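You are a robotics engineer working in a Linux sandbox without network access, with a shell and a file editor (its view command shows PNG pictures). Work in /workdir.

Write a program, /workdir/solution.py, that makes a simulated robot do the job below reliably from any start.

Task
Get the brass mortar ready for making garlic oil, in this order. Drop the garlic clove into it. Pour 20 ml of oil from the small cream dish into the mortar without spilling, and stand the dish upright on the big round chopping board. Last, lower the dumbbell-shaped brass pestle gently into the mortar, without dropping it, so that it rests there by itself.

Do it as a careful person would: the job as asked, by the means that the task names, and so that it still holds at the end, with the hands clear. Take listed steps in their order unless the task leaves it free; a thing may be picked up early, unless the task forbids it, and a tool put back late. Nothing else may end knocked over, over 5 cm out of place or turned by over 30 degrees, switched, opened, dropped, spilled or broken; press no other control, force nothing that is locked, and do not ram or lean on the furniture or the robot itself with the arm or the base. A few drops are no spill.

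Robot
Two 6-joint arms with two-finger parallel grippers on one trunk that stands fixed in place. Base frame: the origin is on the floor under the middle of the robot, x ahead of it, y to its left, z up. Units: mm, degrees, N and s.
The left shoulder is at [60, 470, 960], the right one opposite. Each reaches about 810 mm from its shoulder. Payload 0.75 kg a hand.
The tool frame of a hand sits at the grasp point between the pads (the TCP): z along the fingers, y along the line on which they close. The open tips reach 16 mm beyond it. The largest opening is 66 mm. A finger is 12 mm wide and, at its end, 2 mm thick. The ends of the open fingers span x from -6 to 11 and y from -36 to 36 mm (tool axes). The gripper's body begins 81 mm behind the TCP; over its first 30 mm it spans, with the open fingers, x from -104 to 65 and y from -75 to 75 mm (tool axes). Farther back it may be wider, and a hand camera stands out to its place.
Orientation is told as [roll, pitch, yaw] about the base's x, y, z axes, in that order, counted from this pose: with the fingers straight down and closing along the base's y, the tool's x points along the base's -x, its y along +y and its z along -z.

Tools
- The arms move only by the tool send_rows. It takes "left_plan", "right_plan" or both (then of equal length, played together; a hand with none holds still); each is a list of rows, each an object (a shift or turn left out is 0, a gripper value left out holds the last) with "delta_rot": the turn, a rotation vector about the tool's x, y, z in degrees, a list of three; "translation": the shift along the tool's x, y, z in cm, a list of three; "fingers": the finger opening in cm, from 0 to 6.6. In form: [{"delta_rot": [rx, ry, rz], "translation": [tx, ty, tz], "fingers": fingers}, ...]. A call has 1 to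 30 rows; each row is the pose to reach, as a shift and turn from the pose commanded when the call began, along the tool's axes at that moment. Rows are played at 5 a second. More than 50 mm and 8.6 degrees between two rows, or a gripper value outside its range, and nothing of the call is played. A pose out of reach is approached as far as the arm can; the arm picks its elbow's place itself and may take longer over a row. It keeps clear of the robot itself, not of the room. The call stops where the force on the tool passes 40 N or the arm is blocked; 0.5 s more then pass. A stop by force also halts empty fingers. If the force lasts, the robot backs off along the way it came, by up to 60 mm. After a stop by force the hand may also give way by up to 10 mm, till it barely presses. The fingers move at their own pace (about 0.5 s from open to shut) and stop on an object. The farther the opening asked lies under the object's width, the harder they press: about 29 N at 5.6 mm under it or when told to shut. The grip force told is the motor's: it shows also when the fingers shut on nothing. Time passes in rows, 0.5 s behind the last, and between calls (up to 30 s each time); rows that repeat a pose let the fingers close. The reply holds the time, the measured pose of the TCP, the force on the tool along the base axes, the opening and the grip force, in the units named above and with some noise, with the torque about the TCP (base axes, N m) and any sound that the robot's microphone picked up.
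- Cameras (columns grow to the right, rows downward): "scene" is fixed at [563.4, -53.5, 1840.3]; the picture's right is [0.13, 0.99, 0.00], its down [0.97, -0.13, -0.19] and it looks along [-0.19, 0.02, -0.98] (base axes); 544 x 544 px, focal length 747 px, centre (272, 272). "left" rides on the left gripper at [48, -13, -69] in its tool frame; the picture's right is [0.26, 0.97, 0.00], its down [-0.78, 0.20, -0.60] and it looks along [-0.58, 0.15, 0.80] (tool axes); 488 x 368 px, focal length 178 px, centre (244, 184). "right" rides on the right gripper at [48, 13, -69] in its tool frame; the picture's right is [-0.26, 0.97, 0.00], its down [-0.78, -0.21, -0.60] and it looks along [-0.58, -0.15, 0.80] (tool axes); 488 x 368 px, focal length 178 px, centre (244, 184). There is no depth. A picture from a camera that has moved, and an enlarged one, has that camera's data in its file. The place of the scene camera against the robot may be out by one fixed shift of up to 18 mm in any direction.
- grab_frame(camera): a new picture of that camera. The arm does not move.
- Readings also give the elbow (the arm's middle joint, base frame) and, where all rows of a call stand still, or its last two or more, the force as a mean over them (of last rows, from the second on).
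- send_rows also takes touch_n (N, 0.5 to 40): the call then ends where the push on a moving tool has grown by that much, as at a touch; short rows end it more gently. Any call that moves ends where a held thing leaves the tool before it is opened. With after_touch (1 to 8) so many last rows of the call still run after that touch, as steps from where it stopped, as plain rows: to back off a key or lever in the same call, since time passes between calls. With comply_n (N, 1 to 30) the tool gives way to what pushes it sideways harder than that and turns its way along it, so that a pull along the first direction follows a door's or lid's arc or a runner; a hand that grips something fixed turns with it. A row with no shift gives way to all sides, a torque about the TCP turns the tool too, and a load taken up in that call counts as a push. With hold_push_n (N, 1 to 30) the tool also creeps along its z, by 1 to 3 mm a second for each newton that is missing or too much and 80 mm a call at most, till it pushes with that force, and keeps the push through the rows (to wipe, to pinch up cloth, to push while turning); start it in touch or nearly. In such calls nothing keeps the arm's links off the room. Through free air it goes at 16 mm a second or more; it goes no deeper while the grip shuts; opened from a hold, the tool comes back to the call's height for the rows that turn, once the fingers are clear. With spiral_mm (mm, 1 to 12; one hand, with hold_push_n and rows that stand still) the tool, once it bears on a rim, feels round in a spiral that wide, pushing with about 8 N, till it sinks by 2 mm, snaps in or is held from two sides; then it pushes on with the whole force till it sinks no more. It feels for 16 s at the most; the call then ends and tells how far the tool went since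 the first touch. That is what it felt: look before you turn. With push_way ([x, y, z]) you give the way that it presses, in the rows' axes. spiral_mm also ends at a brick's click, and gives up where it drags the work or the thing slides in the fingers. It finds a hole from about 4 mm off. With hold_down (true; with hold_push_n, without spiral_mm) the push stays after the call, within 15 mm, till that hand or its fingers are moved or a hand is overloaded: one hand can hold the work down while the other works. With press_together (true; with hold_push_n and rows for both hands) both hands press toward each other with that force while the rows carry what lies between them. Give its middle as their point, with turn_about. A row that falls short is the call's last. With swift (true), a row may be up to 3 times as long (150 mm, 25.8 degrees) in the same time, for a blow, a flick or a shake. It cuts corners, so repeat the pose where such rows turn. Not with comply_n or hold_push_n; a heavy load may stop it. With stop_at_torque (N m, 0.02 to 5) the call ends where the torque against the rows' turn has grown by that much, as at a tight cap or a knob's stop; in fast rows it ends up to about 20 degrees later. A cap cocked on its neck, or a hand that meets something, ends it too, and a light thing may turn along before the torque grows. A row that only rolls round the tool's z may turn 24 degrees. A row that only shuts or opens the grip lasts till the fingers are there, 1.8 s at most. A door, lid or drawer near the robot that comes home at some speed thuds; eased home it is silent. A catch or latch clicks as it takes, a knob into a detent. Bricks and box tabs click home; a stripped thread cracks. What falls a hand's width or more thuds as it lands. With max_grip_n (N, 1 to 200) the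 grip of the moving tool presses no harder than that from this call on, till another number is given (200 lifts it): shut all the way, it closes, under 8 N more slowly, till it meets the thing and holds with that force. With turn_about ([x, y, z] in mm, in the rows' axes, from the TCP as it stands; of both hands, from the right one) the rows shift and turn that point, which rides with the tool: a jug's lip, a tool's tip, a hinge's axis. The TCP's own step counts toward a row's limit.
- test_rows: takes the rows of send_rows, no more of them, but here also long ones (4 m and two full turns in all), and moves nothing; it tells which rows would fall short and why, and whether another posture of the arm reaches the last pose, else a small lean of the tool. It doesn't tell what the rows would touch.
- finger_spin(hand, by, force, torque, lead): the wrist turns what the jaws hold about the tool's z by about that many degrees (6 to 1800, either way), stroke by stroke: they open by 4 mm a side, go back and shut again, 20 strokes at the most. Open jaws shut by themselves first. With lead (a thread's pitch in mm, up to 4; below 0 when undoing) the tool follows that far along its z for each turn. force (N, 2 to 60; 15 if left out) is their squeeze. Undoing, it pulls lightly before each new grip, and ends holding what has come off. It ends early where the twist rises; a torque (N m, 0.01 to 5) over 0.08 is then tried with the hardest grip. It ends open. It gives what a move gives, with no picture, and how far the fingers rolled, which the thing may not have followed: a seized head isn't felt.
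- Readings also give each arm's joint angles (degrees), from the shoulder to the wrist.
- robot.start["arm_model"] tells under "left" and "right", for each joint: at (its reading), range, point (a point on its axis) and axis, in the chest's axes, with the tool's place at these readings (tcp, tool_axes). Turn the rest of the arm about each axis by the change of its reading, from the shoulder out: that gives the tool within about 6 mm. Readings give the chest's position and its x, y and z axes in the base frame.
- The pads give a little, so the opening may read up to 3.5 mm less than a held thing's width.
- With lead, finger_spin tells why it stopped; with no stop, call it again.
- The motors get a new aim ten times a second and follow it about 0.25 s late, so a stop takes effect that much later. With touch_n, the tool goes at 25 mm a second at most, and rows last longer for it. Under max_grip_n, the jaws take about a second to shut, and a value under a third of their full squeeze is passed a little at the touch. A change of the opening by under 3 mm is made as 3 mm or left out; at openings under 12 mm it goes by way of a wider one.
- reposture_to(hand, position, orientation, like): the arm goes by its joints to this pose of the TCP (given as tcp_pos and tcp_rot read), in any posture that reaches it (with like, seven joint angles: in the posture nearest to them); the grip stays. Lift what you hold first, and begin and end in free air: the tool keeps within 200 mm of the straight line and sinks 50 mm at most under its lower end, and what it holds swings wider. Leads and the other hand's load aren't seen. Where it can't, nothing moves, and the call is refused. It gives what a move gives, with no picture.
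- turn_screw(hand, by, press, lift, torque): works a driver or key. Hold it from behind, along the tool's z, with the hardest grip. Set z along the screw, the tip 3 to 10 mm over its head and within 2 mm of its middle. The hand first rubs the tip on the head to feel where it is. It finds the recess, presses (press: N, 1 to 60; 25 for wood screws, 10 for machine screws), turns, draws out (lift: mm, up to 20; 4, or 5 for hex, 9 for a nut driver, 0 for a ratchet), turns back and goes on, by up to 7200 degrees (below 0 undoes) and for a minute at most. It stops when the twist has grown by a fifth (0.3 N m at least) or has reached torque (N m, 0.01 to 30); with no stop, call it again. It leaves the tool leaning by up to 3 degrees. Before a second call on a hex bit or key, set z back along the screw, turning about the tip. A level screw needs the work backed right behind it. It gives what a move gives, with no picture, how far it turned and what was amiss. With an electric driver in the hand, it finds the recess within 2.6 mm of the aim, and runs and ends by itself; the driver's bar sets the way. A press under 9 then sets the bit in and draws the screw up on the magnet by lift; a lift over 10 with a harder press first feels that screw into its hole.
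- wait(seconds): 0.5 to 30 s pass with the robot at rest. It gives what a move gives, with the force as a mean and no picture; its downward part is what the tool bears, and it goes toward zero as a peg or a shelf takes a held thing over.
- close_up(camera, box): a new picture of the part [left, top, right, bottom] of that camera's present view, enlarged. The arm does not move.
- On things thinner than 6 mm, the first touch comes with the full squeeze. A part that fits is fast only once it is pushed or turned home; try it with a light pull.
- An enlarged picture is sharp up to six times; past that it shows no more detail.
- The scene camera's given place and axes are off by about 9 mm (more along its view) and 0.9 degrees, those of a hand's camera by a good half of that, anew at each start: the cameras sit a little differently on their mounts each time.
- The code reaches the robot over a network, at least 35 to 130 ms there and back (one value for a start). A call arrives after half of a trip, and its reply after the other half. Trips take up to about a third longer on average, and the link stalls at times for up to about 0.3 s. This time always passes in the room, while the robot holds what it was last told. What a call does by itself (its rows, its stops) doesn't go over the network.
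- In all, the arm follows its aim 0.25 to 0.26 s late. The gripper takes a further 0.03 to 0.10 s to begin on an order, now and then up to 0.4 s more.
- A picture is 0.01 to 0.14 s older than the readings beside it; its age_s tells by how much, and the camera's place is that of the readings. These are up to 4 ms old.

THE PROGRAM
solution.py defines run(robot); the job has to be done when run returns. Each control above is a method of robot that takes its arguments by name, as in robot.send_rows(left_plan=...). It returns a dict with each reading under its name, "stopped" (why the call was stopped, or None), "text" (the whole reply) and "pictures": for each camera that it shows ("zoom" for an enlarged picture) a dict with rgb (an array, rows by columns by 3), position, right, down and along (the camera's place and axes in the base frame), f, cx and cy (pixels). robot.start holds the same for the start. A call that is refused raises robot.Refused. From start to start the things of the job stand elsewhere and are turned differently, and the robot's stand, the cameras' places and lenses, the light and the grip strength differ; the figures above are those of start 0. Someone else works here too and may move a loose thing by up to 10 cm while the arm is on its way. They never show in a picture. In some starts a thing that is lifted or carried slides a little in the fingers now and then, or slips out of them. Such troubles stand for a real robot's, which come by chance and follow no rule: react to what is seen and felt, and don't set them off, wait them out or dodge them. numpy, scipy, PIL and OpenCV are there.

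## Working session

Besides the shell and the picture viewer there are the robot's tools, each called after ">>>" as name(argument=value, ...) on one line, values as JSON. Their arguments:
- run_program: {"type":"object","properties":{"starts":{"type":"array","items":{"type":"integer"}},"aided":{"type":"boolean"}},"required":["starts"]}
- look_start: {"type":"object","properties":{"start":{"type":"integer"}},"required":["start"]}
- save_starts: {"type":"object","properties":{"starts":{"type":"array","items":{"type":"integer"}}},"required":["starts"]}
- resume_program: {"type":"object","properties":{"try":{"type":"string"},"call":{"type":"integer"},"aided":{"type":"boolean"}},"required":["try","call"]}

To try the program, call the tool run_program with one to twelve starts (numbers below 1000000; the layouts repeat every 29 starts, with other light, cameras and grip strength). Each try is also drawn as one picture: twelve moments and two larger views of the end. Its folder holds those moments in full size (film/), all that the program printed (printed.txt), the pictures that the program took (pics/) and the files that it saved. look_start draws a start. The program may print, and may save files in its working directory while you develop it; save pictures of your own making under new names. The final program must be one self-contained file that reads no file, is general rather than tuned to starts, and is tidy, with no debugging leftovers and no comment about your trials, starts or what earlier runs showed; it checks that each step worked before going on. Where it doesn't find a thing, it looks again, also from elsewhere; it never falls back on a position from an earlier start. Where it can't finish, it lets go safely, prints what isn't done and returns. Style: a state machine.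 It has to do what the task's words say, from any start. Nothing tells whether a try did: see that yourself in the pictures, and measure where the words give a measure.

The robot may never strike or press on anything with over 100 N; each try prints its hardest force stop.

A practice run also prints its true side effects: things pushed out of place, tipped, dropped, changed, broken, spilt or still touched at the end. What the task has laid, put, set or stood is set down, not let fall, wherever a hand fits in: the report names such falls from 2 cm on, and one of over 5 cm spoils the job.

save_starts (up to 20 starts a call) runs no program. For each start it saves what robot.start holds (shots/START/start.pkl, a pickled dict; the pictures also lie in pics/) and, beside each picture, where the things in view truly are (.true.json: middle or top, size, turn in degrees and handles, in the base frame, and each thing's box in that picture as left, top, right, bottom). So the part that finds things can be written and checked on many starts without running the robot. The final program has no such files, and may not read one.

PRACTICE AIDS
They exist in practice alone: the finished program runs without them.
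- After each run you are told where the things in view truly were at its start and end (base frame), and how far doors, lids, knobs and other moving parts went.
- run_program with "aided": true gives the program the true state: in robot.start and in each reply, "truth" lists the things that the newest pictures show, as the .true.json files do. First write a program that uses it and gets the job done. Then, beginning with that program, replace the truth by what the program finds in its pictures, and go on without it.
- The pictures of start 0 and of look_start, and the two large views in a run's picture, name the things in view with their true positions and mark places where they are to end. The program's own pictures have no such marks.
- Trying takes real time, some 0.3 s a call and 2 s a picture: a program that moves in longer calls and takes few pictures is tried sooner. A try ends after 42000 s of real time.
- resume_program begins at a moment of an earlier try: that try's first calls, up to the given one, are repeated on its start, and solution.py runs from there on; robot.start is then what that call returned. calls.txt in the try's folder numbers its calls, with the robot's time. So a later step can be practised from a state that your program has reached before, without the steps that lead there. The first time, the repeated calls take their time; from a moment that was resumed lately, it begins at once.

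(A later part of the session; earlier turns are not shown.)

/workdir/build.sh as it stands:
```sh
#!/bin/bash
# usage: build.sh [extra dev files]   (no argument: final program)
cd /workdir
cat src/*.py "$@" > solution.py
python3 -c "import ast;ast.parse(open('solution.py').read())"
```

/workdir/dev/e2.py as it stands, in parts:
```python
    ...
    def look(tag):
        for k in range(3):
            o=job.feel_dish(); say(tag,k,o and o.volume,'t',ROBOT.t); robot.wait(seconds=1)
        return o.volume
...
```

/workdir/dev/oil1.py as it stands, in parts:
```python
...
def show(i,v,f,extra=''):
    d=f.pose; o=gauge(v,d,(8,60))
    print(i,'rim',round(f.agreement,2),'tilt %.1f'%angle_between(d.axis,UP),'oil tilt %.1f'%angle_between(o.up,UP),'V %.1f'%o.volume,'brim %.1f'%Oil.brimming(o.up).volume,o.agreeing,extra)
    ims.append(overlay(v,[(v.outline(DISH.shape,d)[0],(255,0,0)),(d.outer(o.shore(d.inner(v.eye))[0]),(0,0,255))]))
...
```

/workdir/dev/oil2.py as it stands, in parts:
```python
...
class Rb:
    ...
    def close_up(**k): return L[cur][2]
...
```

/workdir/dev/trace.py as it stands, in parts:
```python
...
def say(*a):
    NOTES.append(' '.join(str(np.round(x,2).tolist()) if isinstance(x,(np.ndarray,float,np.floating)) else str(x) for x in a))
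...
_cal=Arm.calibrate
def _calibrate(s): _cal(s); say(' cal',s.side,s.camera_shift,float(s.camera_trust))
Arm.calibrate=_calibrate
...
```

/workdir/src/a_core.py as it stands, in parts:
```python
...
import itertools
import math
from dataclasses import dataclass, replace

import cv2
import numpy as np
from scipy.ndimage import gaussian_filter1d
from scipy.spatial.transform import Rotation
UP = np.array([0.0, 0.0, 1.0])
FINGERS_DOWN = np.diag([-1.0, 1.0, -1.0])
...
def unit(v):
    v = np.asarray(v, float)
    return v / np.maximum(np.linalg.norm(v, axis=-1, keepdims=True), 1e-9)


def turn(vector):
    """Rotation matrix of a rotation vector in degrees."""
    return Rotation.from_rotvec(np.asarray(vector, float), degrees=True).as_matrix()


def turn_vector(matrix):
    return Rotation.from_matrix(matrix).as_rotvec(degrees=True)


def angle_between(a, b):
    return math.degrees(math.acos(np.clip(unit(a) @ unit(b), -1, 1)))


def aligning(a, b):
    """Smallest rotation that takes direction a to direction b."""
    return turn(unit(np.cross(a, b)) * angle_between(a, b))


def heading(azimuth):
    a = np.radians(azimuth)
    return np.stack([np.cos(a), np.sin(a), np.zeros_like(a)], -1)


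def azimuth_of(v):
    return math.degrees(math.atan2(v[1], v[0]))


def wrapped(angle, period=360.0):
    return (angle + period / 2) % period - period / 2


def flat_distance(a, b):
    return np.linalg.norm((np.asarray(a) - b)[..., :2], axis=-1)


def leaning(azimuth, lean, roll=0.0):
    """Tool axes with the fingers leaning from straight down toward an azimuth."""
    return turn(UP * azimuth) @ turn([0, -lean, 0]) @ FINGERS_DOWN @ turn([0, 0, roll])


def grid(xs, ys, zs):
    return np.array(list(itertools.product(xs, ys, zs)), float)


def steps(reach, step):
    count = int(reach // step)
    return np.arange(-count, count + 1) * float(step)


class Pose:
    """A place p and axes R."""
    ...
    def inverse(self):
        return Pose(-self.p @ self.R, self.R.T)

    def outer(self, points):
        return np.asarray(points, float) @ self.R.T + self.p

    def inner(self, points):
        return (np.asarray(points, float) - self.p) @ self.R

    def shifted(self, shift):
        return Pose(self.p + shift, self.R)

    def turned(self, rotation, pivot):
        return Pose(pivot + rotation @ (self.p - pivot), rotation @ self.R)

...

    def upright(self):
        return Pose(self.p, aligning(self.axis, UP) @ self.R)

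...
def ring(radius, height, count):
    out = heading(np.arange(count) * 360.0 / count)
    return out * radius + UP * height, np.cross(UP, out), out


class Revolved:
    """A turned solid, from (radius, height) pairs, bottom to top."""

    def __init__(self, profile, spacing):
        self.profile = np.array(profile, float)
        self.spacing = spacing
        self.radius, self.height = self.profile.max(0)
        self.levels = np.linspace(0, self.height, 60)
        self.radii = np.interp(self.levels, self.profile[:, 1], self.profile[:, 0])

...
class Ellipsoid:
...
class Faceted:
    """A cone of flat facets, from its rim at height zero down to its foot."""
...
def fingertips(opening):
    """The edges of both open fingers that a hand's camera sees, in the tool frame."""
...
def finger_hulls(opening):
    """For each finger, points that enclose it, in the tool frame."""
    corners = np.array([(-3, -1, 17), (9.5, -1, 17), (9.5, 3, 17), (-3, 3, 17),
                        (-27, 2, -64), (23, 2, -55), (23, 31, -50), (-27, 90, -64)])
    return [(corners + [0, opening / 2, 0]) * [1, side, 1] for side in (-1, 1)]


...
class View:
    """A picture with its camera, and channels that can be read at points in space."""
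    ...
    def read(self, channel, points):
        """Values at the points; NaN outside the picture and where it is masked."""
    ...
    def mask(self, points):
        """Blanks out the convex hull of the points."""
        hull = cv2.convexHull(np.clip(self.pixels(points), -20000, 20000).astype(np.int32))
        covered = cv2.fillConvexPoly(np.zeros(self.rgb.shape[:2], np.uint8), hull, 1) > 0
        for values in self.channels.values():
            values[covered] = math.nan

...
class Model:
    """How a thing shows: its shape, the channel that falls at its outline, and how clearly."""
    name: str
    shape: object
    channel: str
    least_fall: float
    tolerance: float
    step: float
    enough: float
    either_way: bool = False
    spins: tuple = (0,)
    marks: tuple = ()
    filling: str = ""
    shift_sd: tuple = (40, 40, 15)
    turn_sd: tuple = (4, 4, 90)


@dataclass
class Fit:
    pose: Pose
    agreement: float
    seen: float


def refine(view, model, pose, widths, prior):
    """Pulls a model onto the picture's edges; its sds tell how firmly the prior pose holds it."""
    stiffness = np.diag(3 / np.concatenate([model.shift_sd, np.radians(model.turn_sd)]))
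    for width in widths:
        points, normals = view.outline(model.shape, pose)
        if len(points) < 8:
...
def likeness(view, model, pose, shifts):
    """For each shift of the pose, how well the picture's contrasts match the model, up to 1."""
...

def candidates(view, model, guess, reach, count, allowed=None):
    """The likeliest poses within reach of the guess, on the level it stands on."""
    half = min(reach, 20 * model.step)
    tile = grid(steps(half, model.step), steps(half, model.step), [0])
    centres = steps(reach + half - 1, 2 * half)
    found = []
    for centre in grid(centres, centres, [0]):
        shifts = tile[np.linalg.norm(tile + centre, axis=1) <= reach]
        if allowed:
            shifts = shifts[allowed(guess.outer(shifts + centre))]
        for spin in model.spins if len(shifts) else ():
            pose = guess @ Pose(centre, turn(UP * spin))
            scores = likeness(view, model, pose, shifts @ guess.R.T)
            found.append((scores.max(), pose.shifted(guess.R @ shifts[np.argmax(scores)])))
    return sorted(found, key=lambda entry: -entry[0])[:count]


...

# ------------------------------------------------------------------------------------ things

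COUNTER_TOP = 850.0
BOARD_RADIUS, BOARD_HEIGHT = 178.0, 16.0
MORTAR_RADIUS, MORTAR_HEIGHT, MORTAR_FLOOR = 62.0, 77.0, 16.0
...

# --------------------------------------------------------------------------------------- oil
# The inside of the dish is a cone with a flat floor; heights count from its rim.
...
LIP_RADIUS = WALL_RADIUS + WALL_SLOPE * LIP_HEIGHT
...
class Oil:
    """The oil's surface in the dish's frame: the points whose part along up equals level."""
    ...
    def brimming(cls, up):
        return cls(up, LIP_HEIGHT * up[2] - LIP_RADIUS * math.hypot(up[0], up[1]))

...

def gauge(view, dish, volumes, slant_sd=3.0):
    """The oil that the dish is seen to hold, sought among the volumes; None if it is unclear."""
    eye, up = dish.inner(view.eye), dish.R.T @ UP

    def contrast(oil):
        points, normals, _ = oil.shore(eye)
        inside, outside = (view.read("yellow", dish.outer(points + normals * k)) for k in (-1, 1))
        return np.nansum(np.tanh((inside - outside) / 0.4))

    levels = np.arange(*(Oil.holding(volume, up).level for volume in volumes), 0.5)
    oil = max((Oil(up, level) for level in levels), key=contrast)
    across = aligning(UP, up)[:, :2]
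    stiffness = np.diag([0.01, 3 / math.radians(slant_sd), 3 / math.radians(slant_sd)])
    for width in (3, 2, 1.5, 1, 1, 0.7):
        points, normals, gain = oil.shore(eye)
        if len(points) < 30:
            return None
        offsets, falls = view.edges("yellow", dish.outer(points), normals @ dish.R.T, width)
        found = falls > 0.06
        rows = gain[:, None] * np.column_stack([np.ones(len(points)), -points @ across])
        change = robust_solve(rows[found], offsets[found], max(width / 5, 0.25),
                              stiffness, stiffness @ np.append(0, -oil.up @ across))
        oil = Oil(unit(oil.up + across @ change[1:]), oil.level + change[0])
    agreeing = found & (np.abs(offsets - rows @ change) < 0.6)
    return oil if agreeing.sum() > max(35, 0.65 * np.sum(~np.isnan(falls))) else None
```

View /workdir/dev/m.png

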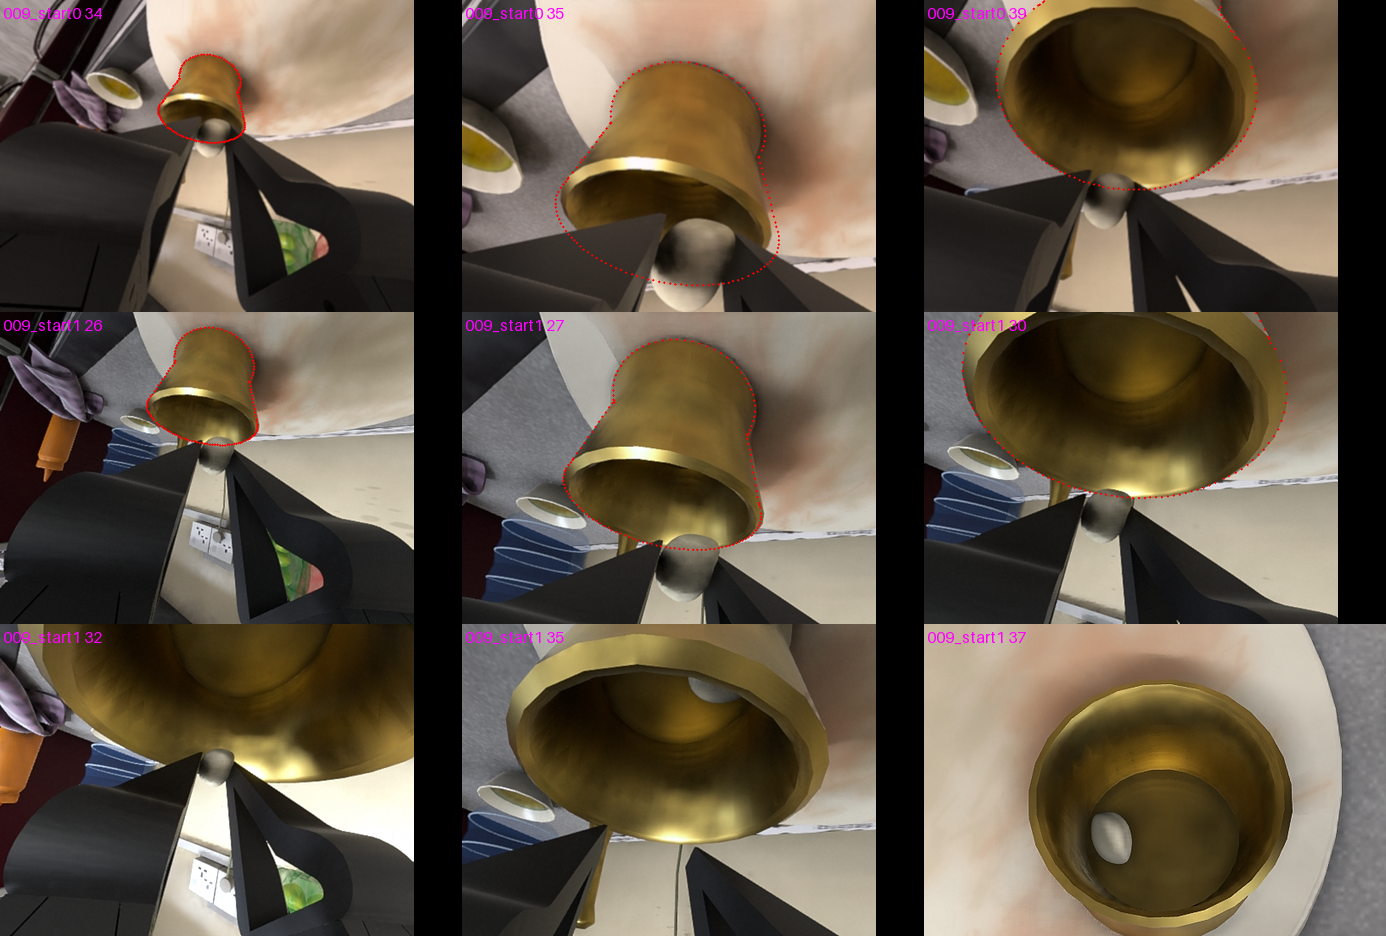

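```bash
cd /workdir && cp -r src dev/src_v1 && python3 - <<'E'
s=open('src/a_core.py').read()
s=s.replace('''import math
from dataclasses import dataclass, replace
''','''import math
from collections import Counter
from dataclasses import dataclass, replace
from enum import Enum
from functools import partial
''')
s=s.replace('''class Revolved:
    """A turned solid''','''def rings(*sections):
    """Points on level rings, each ring given as radius and height."""
    return np.vstack([ring(radius, height, 18)[0] for radius, height in sections])


class Revolved:
    """A turned solid''')
s=s.replace('''    """How a thing shows: its shape, the channel that falls at its outline, and how clearly."""
    name: str
    shape: object
    channel: str
''','''    """How a thing shows: its shape, the channel that falls at its outline, and how clearly."""
    name: str
    shape: object
    hull: np.ndarray
    channel: str
''')
s=s.replace('''    turn_sd: tuple = (4, 4, 90)

''','''    turn_sd: tuple = (4, 4, 90)

    @property
    def radius(self):
        return self.hull[:, 0].max()

    @property
    def foot(self):
        return self.hull[:, 2].min()

    @property
    def top(self):
        return self.hull[:, 2].max()

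''')
a=s.index('def candidates('); b=s.index('# ------------------------------------------------------------------------------------ things')
s=s[:a]+'''def candidates(view, model, guess, reach, ground):
    """The likeliest poses within reach of the guess: on its own level, or else on the ground."""
    half = min(reach, 20 * model.step)
    tile = grid(steps(half, model.step), steps(half, model.step), [0])
    centres = steps(reach + half - 1, 2 * half)
    found = []
    for centre in grid(centres, centres, [0]):
        shifts = tile[np.linalg.norm(tile + centre, axis=1) <= reach]
        if ground:
            shifts[:, 2] = ground(guess.p + centre + shifts) - guess.p[2]
            shifts = shifts[~np.isnan(shifts[:, 2])]
        for spin in model.spins if len(shifts) else ():
            pose = guess.shifted(centre) @ Pose(R=turn(UP * spin))
            scores = likeness(view, model, pose, shifts)
            found.append((scores.max(), pose.shifted(shifts[np.argmax(scores)])))
    return [pose for _, pose in sorted(found, key=lambda entry: -entry[0])[:6]]


def matches(view, model, guess, reach, ground=None):
    """Poses near the guess that the picture bears out, each after its merit, the best first."""
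    found = []
    for pose in candidates(view, model, guess, reach, ground):
        sight = unit(pose.p - view.eye)
        near = grid(*[steps(2 * model.step, model.step / 2)] * 2, [0])
        shifts = np.vstack([near + sight * depth for depth in steps(1.5 * model.shift_sd[2], model.step)])
        start = pose.shifted(shifts[np.argmax(likeness(view, model, pose, shifts))])
        for widths in ((2, 1.5, 1, 0.7, 0.5, 0.5, 0.5), (1, 0.7, 0.5, 0.5, 0.5)):
            fit = refine(view, model, start, np.array(widths) * model.step, pose)
            if fit.seen > 0.3 and angle_between(fit.pose.axis, guess.axis) < 3 * model.turn_sd[0]:
                found.append((fit.agreement * likeness(view, model, fit.pose, np.zeros((1, 3)))[0], fit.pose))
    distinct = []
    for merit, pose in sorted(found, key=lambda entry: -entry[0]):
        if all(flat_distance(pose.p, other.p) > 8 * model.step for _, other in distinct):
            distinct.append((merit, pose))
    return distinct


def find(view, model, guesses, reach):
    """The model's best pose near any of the guesses, or None where the picture does not show it."""
    found = [match for guess in guesses for match in matches(view, model, guess, reach)]
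    merit, pose = max(found, key=lambda entry: entry[0], default=(0, None))
    return pose if merit >= model.enough else None


'''+s[b:]
a=s.index('COUNTER_TOP = 850.0'); b=s.index('# --------------------------------------------------------------------------------------- oil')
s=s[:a]+'''MORTAR_FLOOR = 16.0
CLOVE_SIZE = (16.0, 9.5, 8.5)

BOARD = Model("board", Revolved([(176.4, 0), (177.8, 3), (177.8, 13), (175.7, 16)], 8),
              rings((178, 0), (178, 16)), "light", least_fall=0.08, tolerance=1.2, step=6, enough=0.25)

MORTAR = Model("mortar", Revolved([(48.3, 0), (46.8, 5), (44.8, 15), (50.3, 35), (56, 55), (60.1, 70),
                                   (61.4, 74), (57.5, 77)], 4), rings((49, 0), (62, 77)), "yellow",
               least_fall=0.06, tolerance=1.0, step=4, enough=0.35, filling="gold")

PESTLE = Model("pestle", Revolved([(14, 0), (19.6, 4), (19.2, 12), (18.1, 25), (15.9, 40), (11.8, 58),
                                   (10.3, 80), (10.3, 135), (12.4, 147), (15.1, 157), (11.9, 164),
                                   (5.8, 168)], 3), rings((21, 0), (17, 84), (16, 168)), "yellow",
               least_fall=0.05, tolerance=1.0, step=3, enough=0.45, filling="gold")

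CLOVE = Model("clove", Ellipsoid(CLOVE_SIZE), rings((18, -8.5), (18, 8.5)), "ivory", least_fall=0.004,
              tolerance=1.2, step=2, enough=0.55, spins=tuple(range(0, 180, 30)), filling="plain",
              shift_sd=(40, 40, 4), turn_sd=(3, 3, 90))

CLOVE_ON_BRASS = replace(CLOVE, channel="white", least_fall=0.06, enough=0.35, filling="")

DISH = Model("dish", Faceted(47.3, 28, 32.7, 18), rings((30, -32.7), (49, 2)), "white", least_fall=0.05,
             tolerance=0.5, step=3, enough=0.4, spins=(0, 10),
             marks=(("gold", rings((25, -14)), rings((41, -5))),))

HELD_DISH = replace(DISH, least_fall=0.03, either_way=True, shift_sd=(5, 5, 5), turn_sd=(5, 5, 20))


'''+s[b:]
open('src/a_core.py','w').write(s)
E
cat > src/b_arm.py <<'E'


# ------------------------------------------------------------------------- cameras and arms

FULL_OPENING = 66.0
FINGER_MIDDLE = np.array([3.0, 0.0, 0.0])
ROW_TIME = 0.2
HAND_BODY = np.vstack([grid([-40, 0, 40], steps(75, 25), [-81, -111]),
                       grid([-104, -72], steps(30, 30), [-81, -111]),
                       grid([65], steps(30, 30), [-60, -90]),
                       grid([-35, 35], [-35, 35], [-150, -200])])


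class Setback(Exception):
    """A step did not come off; it may be tried again."""


class Camera:
    """The scene camera; shift takes what it sees into the frame of the hands."""

    def __init__(self, robot, name, mount=Pose()):
        self.robot, self.name = robot, name
        self.lens = View(robot.start["pictures"][name], mount.inverse())
        self.shift = np.zeros(3)

    def picture(self, points):
        """A new picture, enlarged on the points (in the frame of the mount) if there are any."""
        if points is None:
            return self.robot.grab_frame(camera=self.name)["pictures"][self.name]
        size = self.lens.size
        pixels = np.clip(self.lens.pixels(points - self.shift), 0, size)
        low, high = pixels.min(0), pixels.max(0)
        half = np.clip(np.max((high - low) / size), 1 / 6, 1) * size / 2
        middle = np.clip((low + high) / 2, half, size - half)
        box = [int(value) for value in np.concatenate([middle - half, middle + half])]
        return self.robot.close_up(camera=self.name, box=box)["pictures"]["zoom"]

    def view(self, points=None):
        return View(self.picture(points), Pose(self.shift))


class Arm:
    """One arm with its camera and its load. Poses are those read, set level by what is seen."""

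    def __init__(self, robot, side):
        self.robot, self.side = robot, side
        model = robot.start["arm_model"][side]
        shoulder, elbow, wrist = (np.array(model["point"][k]) for k in (1, 3, 5))
        self.shoulder = shoulder + robot.start["chest position"]
        self.upper_arm, self.forearm, self.hand = np.linalg.norm(
            [elbow - shoulder, wrist - elbow, model["tcp"] - wrist], axis=1)
        self.levelling = np.eye(3)
        self.note(robot.start)
        self.camera, self.camera_trust = Camera(robot, side, self.read), 0.0
        self.held, self.in_hand = None, None

    def note(self, reply):
        def reading(name):
            return reply[f"{self.side}_{name}"]
        axes = Rotation.from_euler("xyz", reading("tcp_rot"), degrees=True).as_matrix() @ FINGERS_DOWN
        self.read = Pose(reading("tcp_pos"), axes)
        self.opening = reading("opening")
        self.stopped = reply["stopped"]

    @property
    def pose(self):
        return Pose(self.read.p, self.levelling @ self.read.R)

    @property
    def load(self):
        return self.pose @ self.in_hand

    def carrying(self, pose):
        """The hand's pose that puts its load at this pose."""
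        return pose @ self.in_hand.inverse()

    def bearing(self, point):
        return azimuth_of(point - self.shoulder)

    def post(self, inward, distance, height):
        """A pose with the fingers nearly down, placed from the shoulder; inward is in degrees."""
        azimuth = -math.copysign(inward, self.shoulder[1])
        return Pose(self.shoulder + heading(azimuth) * distance + UP * height, leaning(azimuth, 18))

    def ease(self, pose):
        """The room, in about degrees, before the arm is stretched out or its wrist gets awkward."""
        span = pose.p - self.hand * pose.axis - self.shoulder
        length = np.linalg.norm(span)
        stretch = (self.upper_arm + self.forearm - length - 12) / 3
        cosine = (self.upper_arm ** 2 + length ** 2 - self.forearm ** 2) / (2 * self.upper_arm * length)
        if cosine >= 1:
            return stretch
        hinge = unit(np.cross(UP, span))
        upper_arm = turn(-hinge * math.degrees(math.acos(cosine))) @ unit(span) * self.upper_arm
        forearm = unit(span - upper_arm)
        wrist_hinge = unit(np.cross(forearm, pose.axis))
        bend = angle_between(forearm, pose.axis)
        return min(stretch, bend - 12, 122 - bend, 100 - angle_between(hinge, wrist_hinge),
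                   (160 - angle_between(wrist_hinge, pose.R[:, 1])) / 2)

    def play(self, path, fingers=None, **options):
        """Runs through the poses, five a second; tells whether it got to the end."""
        for first in range(0, len(path), 30):
            origin = path[first - 1] if first else self.pose
            rows = [{"translation": ((pose.p - origin.p) @ self.read.R / 10).tolist(),
                     "delta_rot": turn_vector(origin.R.T @ pose.R).tolist()}
                    for pose in path[first:first + 30]]
            if fingers is not None:
                rows[0]["fingers"] = fingers / 10
            self.note(self.robot.send_rows(**{f"{self.side}_plan": rows}, **options))
            if self.stopped:
                return False
        return True

    def glide(self, goal, speed=200, turn_speed=35, **options):
        """Moves along a straight line, starting and ending softly."""
        start = self.pose
        time = max(np.linalg.norm(goal.p - start.p) / speed, start.angle_to(goal) / turn_speed)
        count = max(1, math.ceil(1.5 * time / ROW_TIME))
        shares = np.arange(1, count + 1) / count
        if not self.play([start.toward(goal, share) for share in shares ** 2 * (3 - 2 * shares)], **options):
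            raise Setback(f"the {self.side} arm was stopped: {self.stopped}")

    def go(self, goal, tolerance=None, **options):
        """Moves to the goal and, given a tolerance, takes up what the soft joints leave over."""
        if self.ease(goal) < -4:
            raise Setback(f"the {self.side} arm cannot reach there")
        self.glide(goal, **options)
        for _ in range(4 if tolerance else 0):
            if max(np.linalg.norm(goal.p - self.pose.p), self.pose.angle_to(goal)) < tolerance:
                break
            self.glide(goal, speed=50, turn_speed=12)
        if np.linalg.norm(goal.p - self.pose.p) > 40:
            raise Setback(f"the {self.side} hand did not get where it was sent")

    def lower(self, depth):
        """Lowers the load slowly, by this much at most, till it bears on something."""
        start = self.pose
        self.play([start.shifted(-UP * way) for way in np.arange(2, depth, 2)], touch_n=5)
        say('LOWERED',self.pose.p-start.p,self.stopped)

    def fingers(self, opening, **options):
        self.play([self.pose] * 2, fingers=opening, **options)

    def grasp(self, model, pose, force):
        """Shuts the fingers softly on a thing, then tightens them to the force."""
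        self.held, self.in_hand = model, self.pose.inverse() @ pose
        for squeeze in sorted({7, force}):
            self.fingers(0, max_grip_n=squeeze)

    def release(self, opening):
        self.fingers(opening, max_grip_n=200)
        self.held = None

    def wait(self, seconds):
        self.note(self.robot.wait(seconds=seconds))

    def view(self, points=None, with_load=False):
        """A picture by the hand's camera, enlarged on the points if any, less fingers and load."""
        picture = self.camera.picture(None if points is None else self.pose.inner(points))
        view = View(picture, self.pose @ Pose(self.camera.shift) @ self.read.inverse())
        for hull in finger_hulls(self.opening):
            view.mask(self.pose.outer(hull))
        if self.held and not with_load:
            view.mask(self.load.outer(self.held.hull))
        return view

    def level(self, seen):
        """Takes a thing that was seen askew to be upright; gives its pose after that."""
        correction = aligning(seen.axis, UP)
        self.levelling = correction @ self.levelling
        return seen.turned(correction, self.read.p)

    def calibrate(self):
        """Finds how the camera sits on the hand from where the open fingertips show."""
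        tips = fingertips(self.opening)
        model = Model("fingers", tips, tips.points, "dark", least_fall=0.08, tolerance=0.4, step=1,
                      enough=0.5, shift_sd=(40, 40, 40), turn_sd=(0.01, 0.01, 0.01))
        view = View(self.camera.picture(model.hull * 1.25), self.read.inverse())
        sight = unit(np.array([3, 0, 16]) - view.eye)
        shifts = grid(steps(9, 1), steps(9, 1), steps(21, 1.5)) @ aligning(UP, sight).T
        start = Pose(shifts[np.argmax(likeness(view, model, Pose(), shifts))])
        fit = refine(view, model, start, (2, 1.5, 1, 1, 0.7), start)
        if fit.agreement > max(self.camera_trust, model.enough):
            self.camera.shift, self.camera_trust = -fit.pose.p, fit.agreement
E
cat > src/c_job.py <<'E'


# -------------------------------------------------------------------------------- workplace

USUAL_WORKTOP = Pose([550, 0, 850])
MOVED_AT_MOST = 140.0
LOOKOUTS = ((50, 380, 170), (22, 340, 170), (58, 480, 150))
COMFORTABLE = 12.0


def around(model, pose, margin=1.3):
    """Points that frame a thing for an enlarged picture."""
    middle = model.hull.mean(0)
    return pose.outer(middle + (model.hull - middle) * margin)


class Workplace:
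    """Knows where the things are, looks for them, and takes the hands round them."""

    def __init__(self, robot):
        self.left, self.right = Arm(robot, "left"), Arm(robot, "right")
        self.scene = Camera(robot, "scene")
        self.places = {}

    def ground(self, model, points):
        """The height of a thing that rests at these points; NaN where the mortar is in the way."""
        board = self.places[BOARD].p
        heights = board[2] - model.foot + BOARD.top * (flat_distance(points, board) < BOARD.radius)
        if model is MORTAR or MORTAR not in self.places:
            return heights
        return np.where(flat_distance(points, self.places[MORTAR].p) > MORTAR.radius, heights, math.nan)

    def spot(self, camera, model, guess, reach):
        """Seeks a thing in a camera's whole picture and makes sure of it in an enlarged one."""
        rough = [guess]
        if reach > 15:
            ground = None if model is BOARD else partial(self.ground, model)
            rough = [pose for merit, pose in matches(camera.view(), model, guess, reach, ground)[:3]
                     if merit > model.enough / 3]
        fits = (find(camera.view(around(model, pose)), model, [pose], 12) for pose in rough)
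        return next(filter(None, fits), None)

    def remember(self, camera, model, pose):
        if camera is self.scene and model is not BOARD:
            pose = Pose([*pose.p[:2], self.ground(model, pose.p)], pose.upright().R)
        elif camera is not self.scene and model is not CLOVE:
            pose = camera.level(pose)
        self.places[model] = pose.upright()
        return self.places[model]

    def search(self, model, arm, cameras=None):
        """Seeks a thing all over the worktop, from one lookout of the arm after another."""
        guess = self.places.get(BOARD, USUAL_WORKTOP)
        for lookout in (None, *LOOKOUTS):
            if lookout:
                self.travel(arm, arm.post(*lookout))
            for camera in cameras or (self.scene, arm):
                pose = self.spot(camera, model, guess, 500)
                if pose:
                    return self.remember(camera, model, pose)
        raise Setback(f"the {model.name} is nowhere to be seen")

    def place(self, model, arm):
        return self.places.get(model) or self.search(model, arm)

    def sight(self, arm, model, reach=12):
        """Fits a thing anew by a hand's camera; it is a setback if it is not about where it was."""
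        before = self.places[model]
        pose = self.spot(arm, model, before, reach) or self.spot(arm, model, before, MOVED_AT_MOST)
        if not pose:
            del self.places[model]
            raise Setback(f"the {model.name} is not to be seen where it was")
        if flat_distance(self.remember(arm, model, pose).p, before.p) > reach + 8:
            raise Setback(f"the {model.name} has been moved")
        return self.places[model]

    def clearance(self, arm, pose, spared):
        """The gap between a hand at this pose, with its load, and the things not spared."""
        points = pose.outer(np.vstack([HAND_BODY, grid([3], [-33, 0, 33], [16, -30])]))
        if arm.held:
            points = np.vstack([points, (pose @ arm.in_hand).outer(arm.held.hull)])
        return min((np.maximum(flat_distance(points, place.p) - model.radius,
                               points[:, 2] - place.p[2] - model.top).min()
                    for model, place in self.places.items() if model not in spared), default=math.inf)

    def comfort(self, arm, *poses, spared=()):
        """How far the worst of the poses is from both the arm's limits and the things."""
        return min(min(COMFORTABLE, arm.ease(pose), self.clearance(arm, pose, spared) / 2) for pose in poses)

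    def travel(self, arm, goal, tolerance=None, **options):
        """Goes to the goal by the simplest comfortable one of some ways round the things."""
        start = arm.pose
        back = -heading(arm.bearing((start.p + goal.p) / 2))
        top = max(start.p[2], goal.p[2])
        ways = [[goal]]
        for away, up, shares in itertools.product((0, 50, 100), (0, 45, 90), ((0.5,), (0, 0.6), (0.4, 1), (0, 1))):
            stops = [start.toward(goal, share).shifted(back * away) for share in shares]
            ways.append([Pose([*stop.p[:2], top + up], stop.R) for stop in stops] + [goal])

        def cost(way):
            total = 0.0
            for a, b in zip([start] + way, way):
                length = np.linalg.norm(b.p - a.p) + 20
                for share in (np.arange(7) + 0.5) / 7:
                    total += length * (1 + (COMFORTABLE - self.comfort(arm, a.toward(b, share))) ** 2 / 15)
            return total

        for pose in min(ways, key=cost)[:-1]:
            arm.go(pose, **options)
        arm.go(goal, tolerance, **options)

    def park(self, arm):
        self.travel(arm, arm.post(27, 270, 170))

    def reach_for(self, arm, model, grips, standoff, stages):
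        """Brings the open fingers round a thing by the first comfortable grip, looking on the way."""
        def start_of(grip):
            goal = grip(self.places[model])
            return goal @ Pose([0, 0, -stages[0][0]]), goal.shifted(UP * standoff[1] - goal.axis * standoff[0])

        grip = max(grips, key=lambda grip: self.comfort(arm, grip(self.places[model]), *start_of(grip),
                                                        spared=(model, BOARD)))
        self.travel(arm, start_of(grip)[1], fingers=FULL_OPENING)
        arm.calibrate()
        self.sight(arm, model, 30)
        for back, opening in stages:
            arm.go(grip(self.places[model]) @ Pose([0, 0, -back]), 2.5 + back / 12, speed=70, fingers=opening)
            self.sight(arm, model)
        if np.linalg.norm(grip(self.places[model]).p - arm.pose.p) > 3.5:
            arm.go(grip(self.places[model]), 2.5, speed=40)
            self.sight(arm, model)
        return self.places.pop(model)


# -------------------------------------------------------------------------------------- job

DOSE = 20.0
GAUGE_SCALE = 0.95
DISH_LEAN = 29.5


def clove_grip(azimuth, lean, clove):
    """Fingers on both flanks of the clove, their tips just off the surface it lies on."""
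    axes = leaning(azimuth + wrapped(azimuth_of(clove.R[:, 0]) - azimuth, 180), lean)
    return Pose(clove.p - axes @ (FINGER_MIDDLE + [0, 0, 11]), axes)


def dish_grip(azimuth, dish):
    """A pinch on the near wall, slanted a little so that the camera looks into the dish."""
    axes = leaning(azimuth, DISH_LEAN, 90) @ turn([0, 12, 0])
    return Pose(dish.p - heading(azimuth) * 45 - axes @ (FINGER_MIDDLE + [0, 0, 1.5]), axes)


def pestle_grip(azimuth, lean, pestle):
    """Fingers round the shaft, above its centre of weight and under the knob."""
    axes = leaning(azimuth, lean)
    return Pose(pestle.p + UP * 112 - axes @ (FINGER_MIDDLE + [0, 0, 3]), axes)


def tilt_that_leaves(volume):
    tilts = np.arange(60.0, 0, -1)
    left = [Oil.brimming(turn([tilt, 0, 0]) @ UP).volume for tilt in tilts]
    return float(np.interp(volume, left, tilts))


def nearest_first(reach, step):
    return sorted(steps(reach, step), key=abs)


class State(Enum):
    SURVEY = "find the things"
    PICK_CLOVE = "pick up the clove"
    DROP_CLOVE = "drop the clove into the mortar"
    CHECK_CLOVE = "see the clove in the mortar"
    PICK_DISH = "pick up the dish"
    POUR = "pour the oil into the mortar"
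    SET_DISH = "stand the dish on the board"
    CHECK_DISH = "see the dish on the board"
    PICK_PESTLE = "pick up the pestle"
    SET_PESTLE = "lower the pestle into the mortar"
    CHECK_PESTLE = "see the pestle rest in the mortar"
    DONE = ""


class Job(Workplace):
    """Each state has a method of its name, which gives the next state or raises a Setback."""

    def __init__(self, robot):
        super().__init__(robot)
        self.clove_inside = None
        self.oil_wanted, self.oil_left, self.tilt_bias = None, None, 0.0

    def survey(self):
        for model in (BOARD, MORTAR, DISH, PESTLE):
            self.place(model, self.right)
        arm, board = self.left, self.places[BOARD]
        azimuth = arm.bearing(board.p)
        self.travel(arm, Pose(board.p - heading(azimuth) * 130 + UP * 180, leaning(azimuth, 12)),
                    fingers=FULL_OPENING)
        arm.calibrate()
        shift = self.sight(arm, BOARD, 60).p - board.p
        self.scene.shift += shift
        for model in (MORTAR, DISH, PESTLE):
            self.places[model] = self.places[model].shifted(shift)
        return State.PICK_CLOVE

    # -- the clove

    def pick_clove(self):
        arm = self.left
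        clove = self.places.get(CLOVE) or self.search(CLOVE, arm, (arm, self.scene))
        along = azimuth_of(clove.R[:, 0])
        ends = sorted((along, along + 180), key=lambda end: abs(wrapped(end - arm.bearing(clove.p))))
        grips = [partial(clove_grip, end, lean) for end in ends for lean in (25, 15, 5, -5, -15, -25)]
        arm.grasp(CLOVE, self.reach_for(arm, CLOVE, grips, (75, 0), [(30, 50), (0, 50)]), force=7)
        arm.go(arm.pose.shifted(UP * 60), 12, speed=80)
        self.feel_clove()
        return State.DROP_CLOVE

    def feel_clove(self):
        if not 9 < self.left.opening < 36:
            self.left.held = None
            raise Setback("the clove is not in the fingers")

    def drop_clove(self):
        arm = self.left
        azimuth = arm.bearing(self.place(MORTAR, arm).p)

        def over(lean, beyond, height):
            point = self.places[MORTAR].p + heading(azimuth) * beyond + UP * (MORTAR.top + height)
            return Pose(point - leaning(azimuth, lean) @ arm.in_hand.p, leaning(azimuth, lean))

        stages = (-55, 65), (-10, 35), (15, 6)
        lean = max(range(33, 58, 3), key=lambda lean: self.comfort(
            arm, *[over(lean, *stage) for stage in stages], spared=(MORTAR,)))
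        self.travel(arm, over(lean, *stages[0]), 12)
        self.feel_clove()
        self.sight(arm, MORTAR, 30)
        arm.go(over(lean, *stages[1]), 6, speed=80)
        self.sight(arm, MORTAR)
        arm.go(over(lean, *stages[2]), 4, speed=60)
        arm.release(34)
        arm.go(arm.pose.shifted(UP * 60 - heading(azimuth) * 30), speed=100)
        return State.CHECK_CLOVE

    def look_inside(self, camera):
        """Notes where the clove lies in the mortar; tells whether it was seen there."""
        view = camera.view(around(MORTAR, self.places[MORTAR], 1.2))
        mortar = find(view, MORTAR, [self.places[MORTAR]], 15)
        clove = mortar and find(view, CLOVE_ON_BRASS, [mortar @ Pose(UP * (MORTAR_FLOOR - CLOVE.foot))], 33)
        if clove:
            self.clove_inside = clove.shifted(-mortar.p)
        return bool(clove)

    def check_clove(self):
        arm = self.left
        mortar = self.place(MORTAR, arm)
        azimuth = arm.bearing(mortar.p)
        views = [Pose(mortar.p - heading(azimuth) * 25 + UP * 140, leaning(azimuth, lean, -90)) @ Pose([-15, 0, 0])
                 for lean in (35, 42, 49)]
        self.travel(arm, max(views, key=partial(self.comfort, arm)), fingers=FULL_OPENING)
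        seen = self.look_inside(arm)
        self.park(arm)
        if seen or self.look_inside(self.scene):
            return State.PICK_DISH
        raise Setback("the clove is not in the mortar")

    # -- the oil

    def pick_dish(self):
        arm = self.right
        bearing = arm.bearing(self.place(DISH, arm).p)
        grips = [partial(dish_grip, bearing + turned) for turned in np.arange(-25, 50, 5)]
        dish = self.reach_for(arm, DISH, grips, (80, 40), [(45, FULL_OPENING), (20, 26), (0, 26)])
        if self.oil_wanted is None:
            self.oil_left = self.measure(lambda: gauge(arm.view(around(DISH, dish, 1.1)), dish))
            self.oil_wanted = self.oil_left - DOSE / GAUGE_SCALE
        arm.grasp(DISH, dish, force=200)
        self.feel_dish()
        arm.go(arm.carrying(arm.load.upright().shifted(UP * 25)), speed=40, turn_speed=10)
        self.feel_dish()
        return State.POUR

    def feel_dish(self):
        """Looks how the dish lies in the fingers; gives the oil in it if that is clear."""
        arm = self.right
        view = arm.view(around(DISH, arm.load, 1.15), with_load=True)
        dish = find(view, HELD_DISH, [arm.load.turned(turn(arm.pose.axis * twist), arm.pose.p)
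                                      for twist in (0, -11, 11)], 6)
        if not dish:
            raise Setback("the dish is not to be seen in the fingers")
        arm.in_hand = arm.pose.inverse() @ dish
        oil = gauge(view, dish)
        if oil:
            arm.level(Pose(dish.p, aligning(UP, dish.R @ oil.up)))
        return oil

    def measure(self, look):
        """The volume of the oil, once it has come to rest and two looks agree on it."""
        volumes = []
        for _ in range(6):
            self.right.wait(1.2)
            oil = look()
            if oil and volumes and abs(oil.volume - volumes[-1]) < 0.8:
                return (oil.volume + volumes[-1]) / 2
            volumes += [oil.volume] if oil else []
        raise Setback("the level of the oil is not clear")

    def pouring_pose(self, azimuth, side, tilt):
        """The hand's pose with the dish tilted to one side, its lip over the mortar's middle."""
        dish = (Pose(R=leaning(0, DISH_LEAN, 90)) @ self.right.in_hand).upright()
        toward = heading(azimuth + side)
        dish = Pose(-toward * LIP_RADIUS, turn(UP * (azimuth - azimuth_of(dish.p))) @ dish.R)
        dish = dish.turned(turn(np.cross(UP, toward) * tilt), np.zeros(3))
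        lift = MORTAR.top + 14 - dish.outer(DISH.hull)[:, 2].min()
        return self.right.carrying(dish.shifted(self.places[MORTAR].p + toward * 4 + UP * lift))

    def tip(self, way, tilt):
        """Tilts the dish till no more runs out and rights it again; gives the tilt reached."""
        arm = self.right
        arm.glide(self.pouring_pose(*way, tilt - 8), speed=40, turn_speed=12)
        arm.glide(self.pouring_pose(*way, tilt - 2), speed=30, turn_speed=6)
        for _ in range(5):
            if angle_between(arm.load.axis, UP) > tilt - 0.25:
                break
            arm.glide(self.pouring_pose(*way, tilt), speed=20, turn_speed=3)
        arm.wait(2)
        reached = angle_between(arm.load.axis, UP)
        arm.glide(self.pouring_pose(*way, 0).shifted(UP * 15), speed=40, turn_speed=12)
        return reached

    def pour(self):
        arm = self.right
        bearing = arm.bearing(self.place(MORTAR, arm).p)
        steepest = tilt_that_leaves(self.oil_wanted) + 3
        way = max(((bearing + turned, side) for side in (90, 75, 60) for turned in nearest_first(40, 5)),
                  key=lambda way: self.comfort(arm, self.pouring_pose(*way, 0).shifted(UP * 20),
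                                               self.pouring_pose(*way, steepest), spared=(MORTAR,)))
        self.travel(arm, self.pouring_pose(*way, 0).shifted(UP * 22), speed=70, turn_speed=15)
        self.feel_dish()
        self.sight(arm, MORTAR, 30)
        for _ in range(8):
            excess = self.oil_left - self.oil_wanted
            if excess < 1:
                return State.SET_DISH
            arm.go(self.pouring_pose(*way, 0).shifted(UP * 8), 5, speed=40, turn_speed=10)
            self.feel_dish()
            self.sight(arm, MORTAR)
            reached = self.tip(way, tilt_that_leaves(self.oil_wanted + 0.3 * excess * (excess > 4)) + self.tilt_bias)
            before, self.oil_left = self.oil_left, self.measure(self.feel_dish)
            if self.oil_left < before - 1.5:
                self.tilt_bias = reached - tilt_that_leaves(self.oil_left)
            else:
                self.tilt_bias += 1.0
            say('POURED',DOSE+(self.oil_wanted-self.oil_left)*GAUGE_SCALE,'tilt',reached,'bias',self.tilt_bias)
        raise Setback("too little oil has run out")

    def set_dish(self):
        arm = self.right
        board, mortar = self.places[BOARD], self.place(MORTAR, arm)
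        dish = arm.load.upright()
        carried = azimuth_of(dish.p - arm.pose.p)
        spots = board.p + grid(steps(120, 12), steps(120, 12), [0])
        spots[:, 2] = mortar.p[2] - DISH.foot
        spots = spots[(flat_distance(spots, board.p) < BOARD.radius - DISH.radius - 6)
                      & (flat_distance(spots, mortar.p) > MORTAR.radius + DISH.radius + 15)]
        goals = [Pose(spot, turn(UP * (arm.bearing(spot) + turned - carried)) @ dish.R)
                 for spot in sorted(spots, key=partial(flat_distance, board.p)) for turned in nearest_first(20, 10)]
        goal = max(goals, key=lambda pose: self.comfort(arm, arm.carrying(pose.shifted(UP * 20)), spared=(BOARD,)))
        say('set',goal.p-mortar.p,self.comfort(arm, arm.carrying(goal.shifted(UP * 20)), spared=(BOARD,)))
        self.travel(arm, arm.carrying(goal.shifted(UP * 45)), speed=70, turn_speed=15)
        self.feel_dish()
        arm.go(arm.carrying(goal.shifted(UP * 18)), 5, speed=40, turn_speed=15)
        self.feel_dish()
        arm.lower(45)
        self.feel_dish()
        self.places[DISH] = arm.load.upright()
        say('dish rests',arm.load.p-goal.p,angle_between(arm.load.axis,UP))
        arm.release(32)
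        arm.go(arm.pose @ Pose([0, 0, -50]), speed=50)
        return State.CHECK_DISH

    def check_dish(self):
        dish = self.sight(self.right, DISH)
        if flat_distance(dish.p, self.places[BOARD].p) > BOARD.radius - 35:
            raise Setback("the dish is not on the board")
        gauge(self.right.view(around(DISH, dish, 1.1)), dish)
        return State.PICK_PESTLE

    # -- the pestle

    def pick_pestle(self):
        arm = self.right
        pestle, mortar = self.place(PESTLE, arm), self.place(MORTAR, arm)
        leans = sorted(range(47, 69, 3), key=lambda lean: -self.comfort(
            arm, *[pestle_grip(arm.bearing(mortar.p), lean, mortar.shifted(UP * height))
                   for height in (MORTAR_FLOOR, MORTAR.top + 25)], spared=tuple(self.places)))
        grips = [partial(pestle_grip, arm.bearing(pestle.p) + turned, lean)
                 for lean in leans[:2] for turned in nearest_first(20, 10)]
        pestle = self.reach_for(arm, PESTLE, grips, (110, 0), [(50, FULL_OPENING), (0, FULL_OPENING)])
        arm.grasp(PESTLE, pestle, force=200)
        arm.go(arm.pose.shifted(UP * 30), speed=50)
        self.feel_pestle()
        return State.SET_PESTLE

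    def feel_pestle(self):
        """Looks how the pestle hangs in the fingers."""
        arm = self.right
        if arm.opening < 12:
            arm.held = None
            raise Setback("the pestle is not in the fingers")
        pestle = find(arm.view(with_load=True), PESTLE, [arm.load], 9)
        if pestle:
            arm.in_hand = arm.pose.inverse() @ pestle

    def pestle_spot(self):
        """The place on the mortar's floor nearest to its middle that keeps clear of the clove."""
        clove = self.clove_inside.outer(grid([-7, 0, 7], [0], [0]))
        return max(rings((0, 0), (5, 0), (9, 0), (13, 0)), key=lambda spot: min(flat_distance(clove, spot).min(), 37))

    def set_pestle(self):
        arm = self.right
        azimuth = arm.bearing(self.place(MORTAR, arm).p)
        self.look_inside(self.scene)
        spot = self.pestle_spot()
        axes = turn(UP * (azimuth - azimuth_of(arm.pose.axis))) @ arm.load.upright().R

        def over(back, height):
            return arm.carrying(Pose(self.places[MORTAR].p + spot - heading(azimuth) * back + UP * height, axes))

        self.travel(arm, over(110, MORTAR.top + 25), speed=90, turn_speed=20)
        self.feel_pestle()
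        self.sight(arm, MORTAR, 30)
        arm.go(over(0, MORTAR.top + 20), 5, speed=70)
        self.feel_pestle()
        arm.go(over(0, MORTAR_FLOOR + 25), 4, speed=50)
        arm.lower(50)
        self.feel_pestle()
        say('pestle foot',arm.load.p-self.places[MORTAR].p,'spot',spot,'clove',self.clove_inside.p,'tilt',angle_between(arm.load.axis,UP))
        self.places[PESTLE] = arm.load
        arm.release(FULL_OPENING)
        arm.go(arm.pose.shifted(UP * 30 - heading(azimuth) * 130), speed=60)
        return State.CHECK_PESTLE

    def check_pestle(self):
        arm = self.right
        self.spot(arm, PESTLE, self.places[PESTLE], 12)
        self.park(arm)
        self.scene.view(around(MORTAR, self.places[MORTAR], 2.2))
        return State.DONE


def run(robot):
    job, state = Job(robot), State.SURVEY
    while state is not State.DONE:
        say('==',state.name.lower())
        state = getattr(job, state.name.lower())()
E
python3 - <<'E'
s=open('/workdir/src/a_core.py').read()
s=s.replace('''    def upright(self):''','''    def angle_to(self, other):
        return np.linalg.norm(turn_vector(other.R @ self.R.T))

    def upright(self):''')
s=s.replace('''def gauge(view, dish, volumes, slant_sd=3.0):
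    """The oil that the dish is seen to hold, sought among the volumes; None if it is unclear."""''','''def gauge(view, dish):
    """The oil that a nearly upright dish is seen to hold; None if that is unclear."""''')
s=s.replace('for volume in volumes), 0.5)','for volume in (5, 85)), 0.5)')
s=s.replace('3 / math.radians(slant_sd), 3 / math.radians(slant_sd)])','60, 60])')
open('/workdir/src/a_core.py','w').write(s)
s=open('/workdir/dev/trace.py').read()
s=s.replace("s.camera_shift","s.camera.shift")
open('/workdir/dev/trace.py','w').write(s)
E
./build.sh dev/trace.py && python3 -c "import solution"
```

```text
(no output)
```

>>> run_program(starts=[0,1], aided=true)

```text
start 0: the program ran to its end; ended at 112 s after 94 calls; force stops 0; side effects: oil dish is still touched; picture: runs/011_start0/film.png
truly, at the start (base frame, mm): garlic clove middle [433.0, 65.0, 874.0], turned -88.0 degrees; brass mortar middle [495.0, -55.0, 905.0], turned -90.0 degrees; oil dish middle [423.0, -219.0, 867.0], turned -95.0 degrees; chopping board middle [535.0, 35.0, 858.0], turned -90.0 degrees; pestle middle [605.0, -200.0, 934.0], turned -90.0 degrees; dish rag middle [429.0, -396.0, 868.0], its own corners [[469.0, -329.0, 854.0], [434.0, -416.0, 853.0], [364.0, -448.0, 826.0], [360.0, -304.0, 844.0]], 32% lying open; chilli squeeze bottle middle [455.0, -498.0, 955.0], turned -90.0 degrees; bag clip middle [611.0, -200.0, 1473.0], turned -90.0 degrees
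truly, at the end (base frame, mm): garlic clove middle [503.0, -79.0, 890.0], turned 53.0 degrees; brass mortar middle [495.0, -55.0, 905.0], turned -90.0 degrees; oil dish middle [516.0, -92.0, 969.0], turned -94.0 degrees; chopping board middle [535.0, 35.0, 858.0], turned -90.0 degrees; pestle middle [605.0, -200.0, 934.0], turned -90.0 degrees; dish rag middle [429.0, -396.0, 868.0], its own corners [[469.0, -329.0, 854.0], [434.0, -416.0, 853.0], [364.0, -448.0, 826.0], [360.0, -304.0, 844.0]], 32% lying open; cabinet drawer middle [499.0, 83.0, 688.0], slid to 0.0 (shut 0.0, open 260.0); carrier bag middle [796.0, -20.0, 1236.0], turned -90.0 degrees; chilli squeeze bottle middle [455.0, -498.0, 955.0], turned -90.0 degrees; water jug middle [645.0, -472.0, 1015.0], turned -90.0 degrees
truly, parts that move: cabinet drawer slides from 0 (shut) to 260 (open) mm: 0 at the start, 0 to 0 on the way, 0 at the end; tall cabinet door turns from 0 (shut) to 88 (open) degrees: 0 at the start, 0 to 0 on the way, 0 at the end
Traceback (most recent call last):
  File "solution.py", line 1229, in run
    try: _run(r)
         ~~~~^^^
  File "solution.py", line 1191, in run
    state = getattr(job, state.name.lower())()
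  File "solution.py", line 1082, in pour
    self.sight(arm, MORTAR)
    ~~~~~~~~~~^^^^^^^^^^^^^
  File "solution.py", line 806, in sight
    raise Setback(f"the {model.name} is not to be seen where it was")
<run_path>.Setback: the mortar is not to be seen where it was

start 1: the program ran to its end; ended at 166 s after 117 calls; force stops 0; side effects: spilled 18 ml or g; something was spilt; picture: runs/011_start1/film.png
truly, at the start (base frame, mm): garlic clove middle [483.0, 115.0, 874.0], turned -88.0 degrees; brass mortar middle [545.0, -5.0, 905.0], turned -90.0 degrees; oil dish middle [606.0, -257.0, 867.0], turned 73.0 degrees; chopping board middle [585.0, 85.0, 858.0], turned -90.0 degrees; pestle middle [655.0, -150.0, 934.0], turned -90.0 degrees; dish rag middle [479.0, -346.0, 868.0], its own corners [[519.0, -279.0, 854.0], [484.0, -366.0, 853.0], [414.0, -398.0, 826.0], [410.0, -254.0, 844.0]], 32% lying open
truly, at the end (base frame, mm): garlic clove middle [550.0, 9.0, 890.0], turned -51.0 degrees; brass mortar middle [545.0, -5.0, 905.0], turned -90.0 degrees; oil dish middle [496.0, 113.0, 883.0], turned 118.0 degrees; chopping board middle [585.0, 85.0, 858.0], turned -90.0 degrees; pestle middle [655.0, -150.0, 934.0], turned -90.0 degrees; cabinet drawer middle [549.0, 133.0, 688.0], slid to 0.0 (shut 0.0, open 260.0); dish rag middle [479.0, -346.0, 868.0], its own corners [[519.0, -279.0, 854.0], [484.0, -366.0, 853.0], [414.0, -398.0, 826.0], [410.0, -254.0, 844.0]], 32% lying open; sink scraper middle [628.0, 396.0, 859.0], turned -88.0 degrees
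truly, parts that move: cabinet drawer slides from 0 (shut) to 260 (open) mm: 0 at the start, 0 to 0 on the way, 0 at the end; tall cabinet door turns from 0 (shut) to 88 (open) degrees: 0 at the start, 0 to 0 on the way, 0 at the end
Traceback (most recent call last):
  File "solution.py", line 1229, in run
    try: _run(r)
         ~~~~^^^
  File "solution.py", line 1191, in run
    state = getattr(job, state.name.lower())()
  File "solution.py", line 1118, in check_dish
    dish = self.sight(self.right, DISH)
  File "solution.py", line 806, in sight
    raise Setback(f"the {model.name} is not to be seen where it was")
<run_path>.Setback: the dish is not to be seen where it was
```

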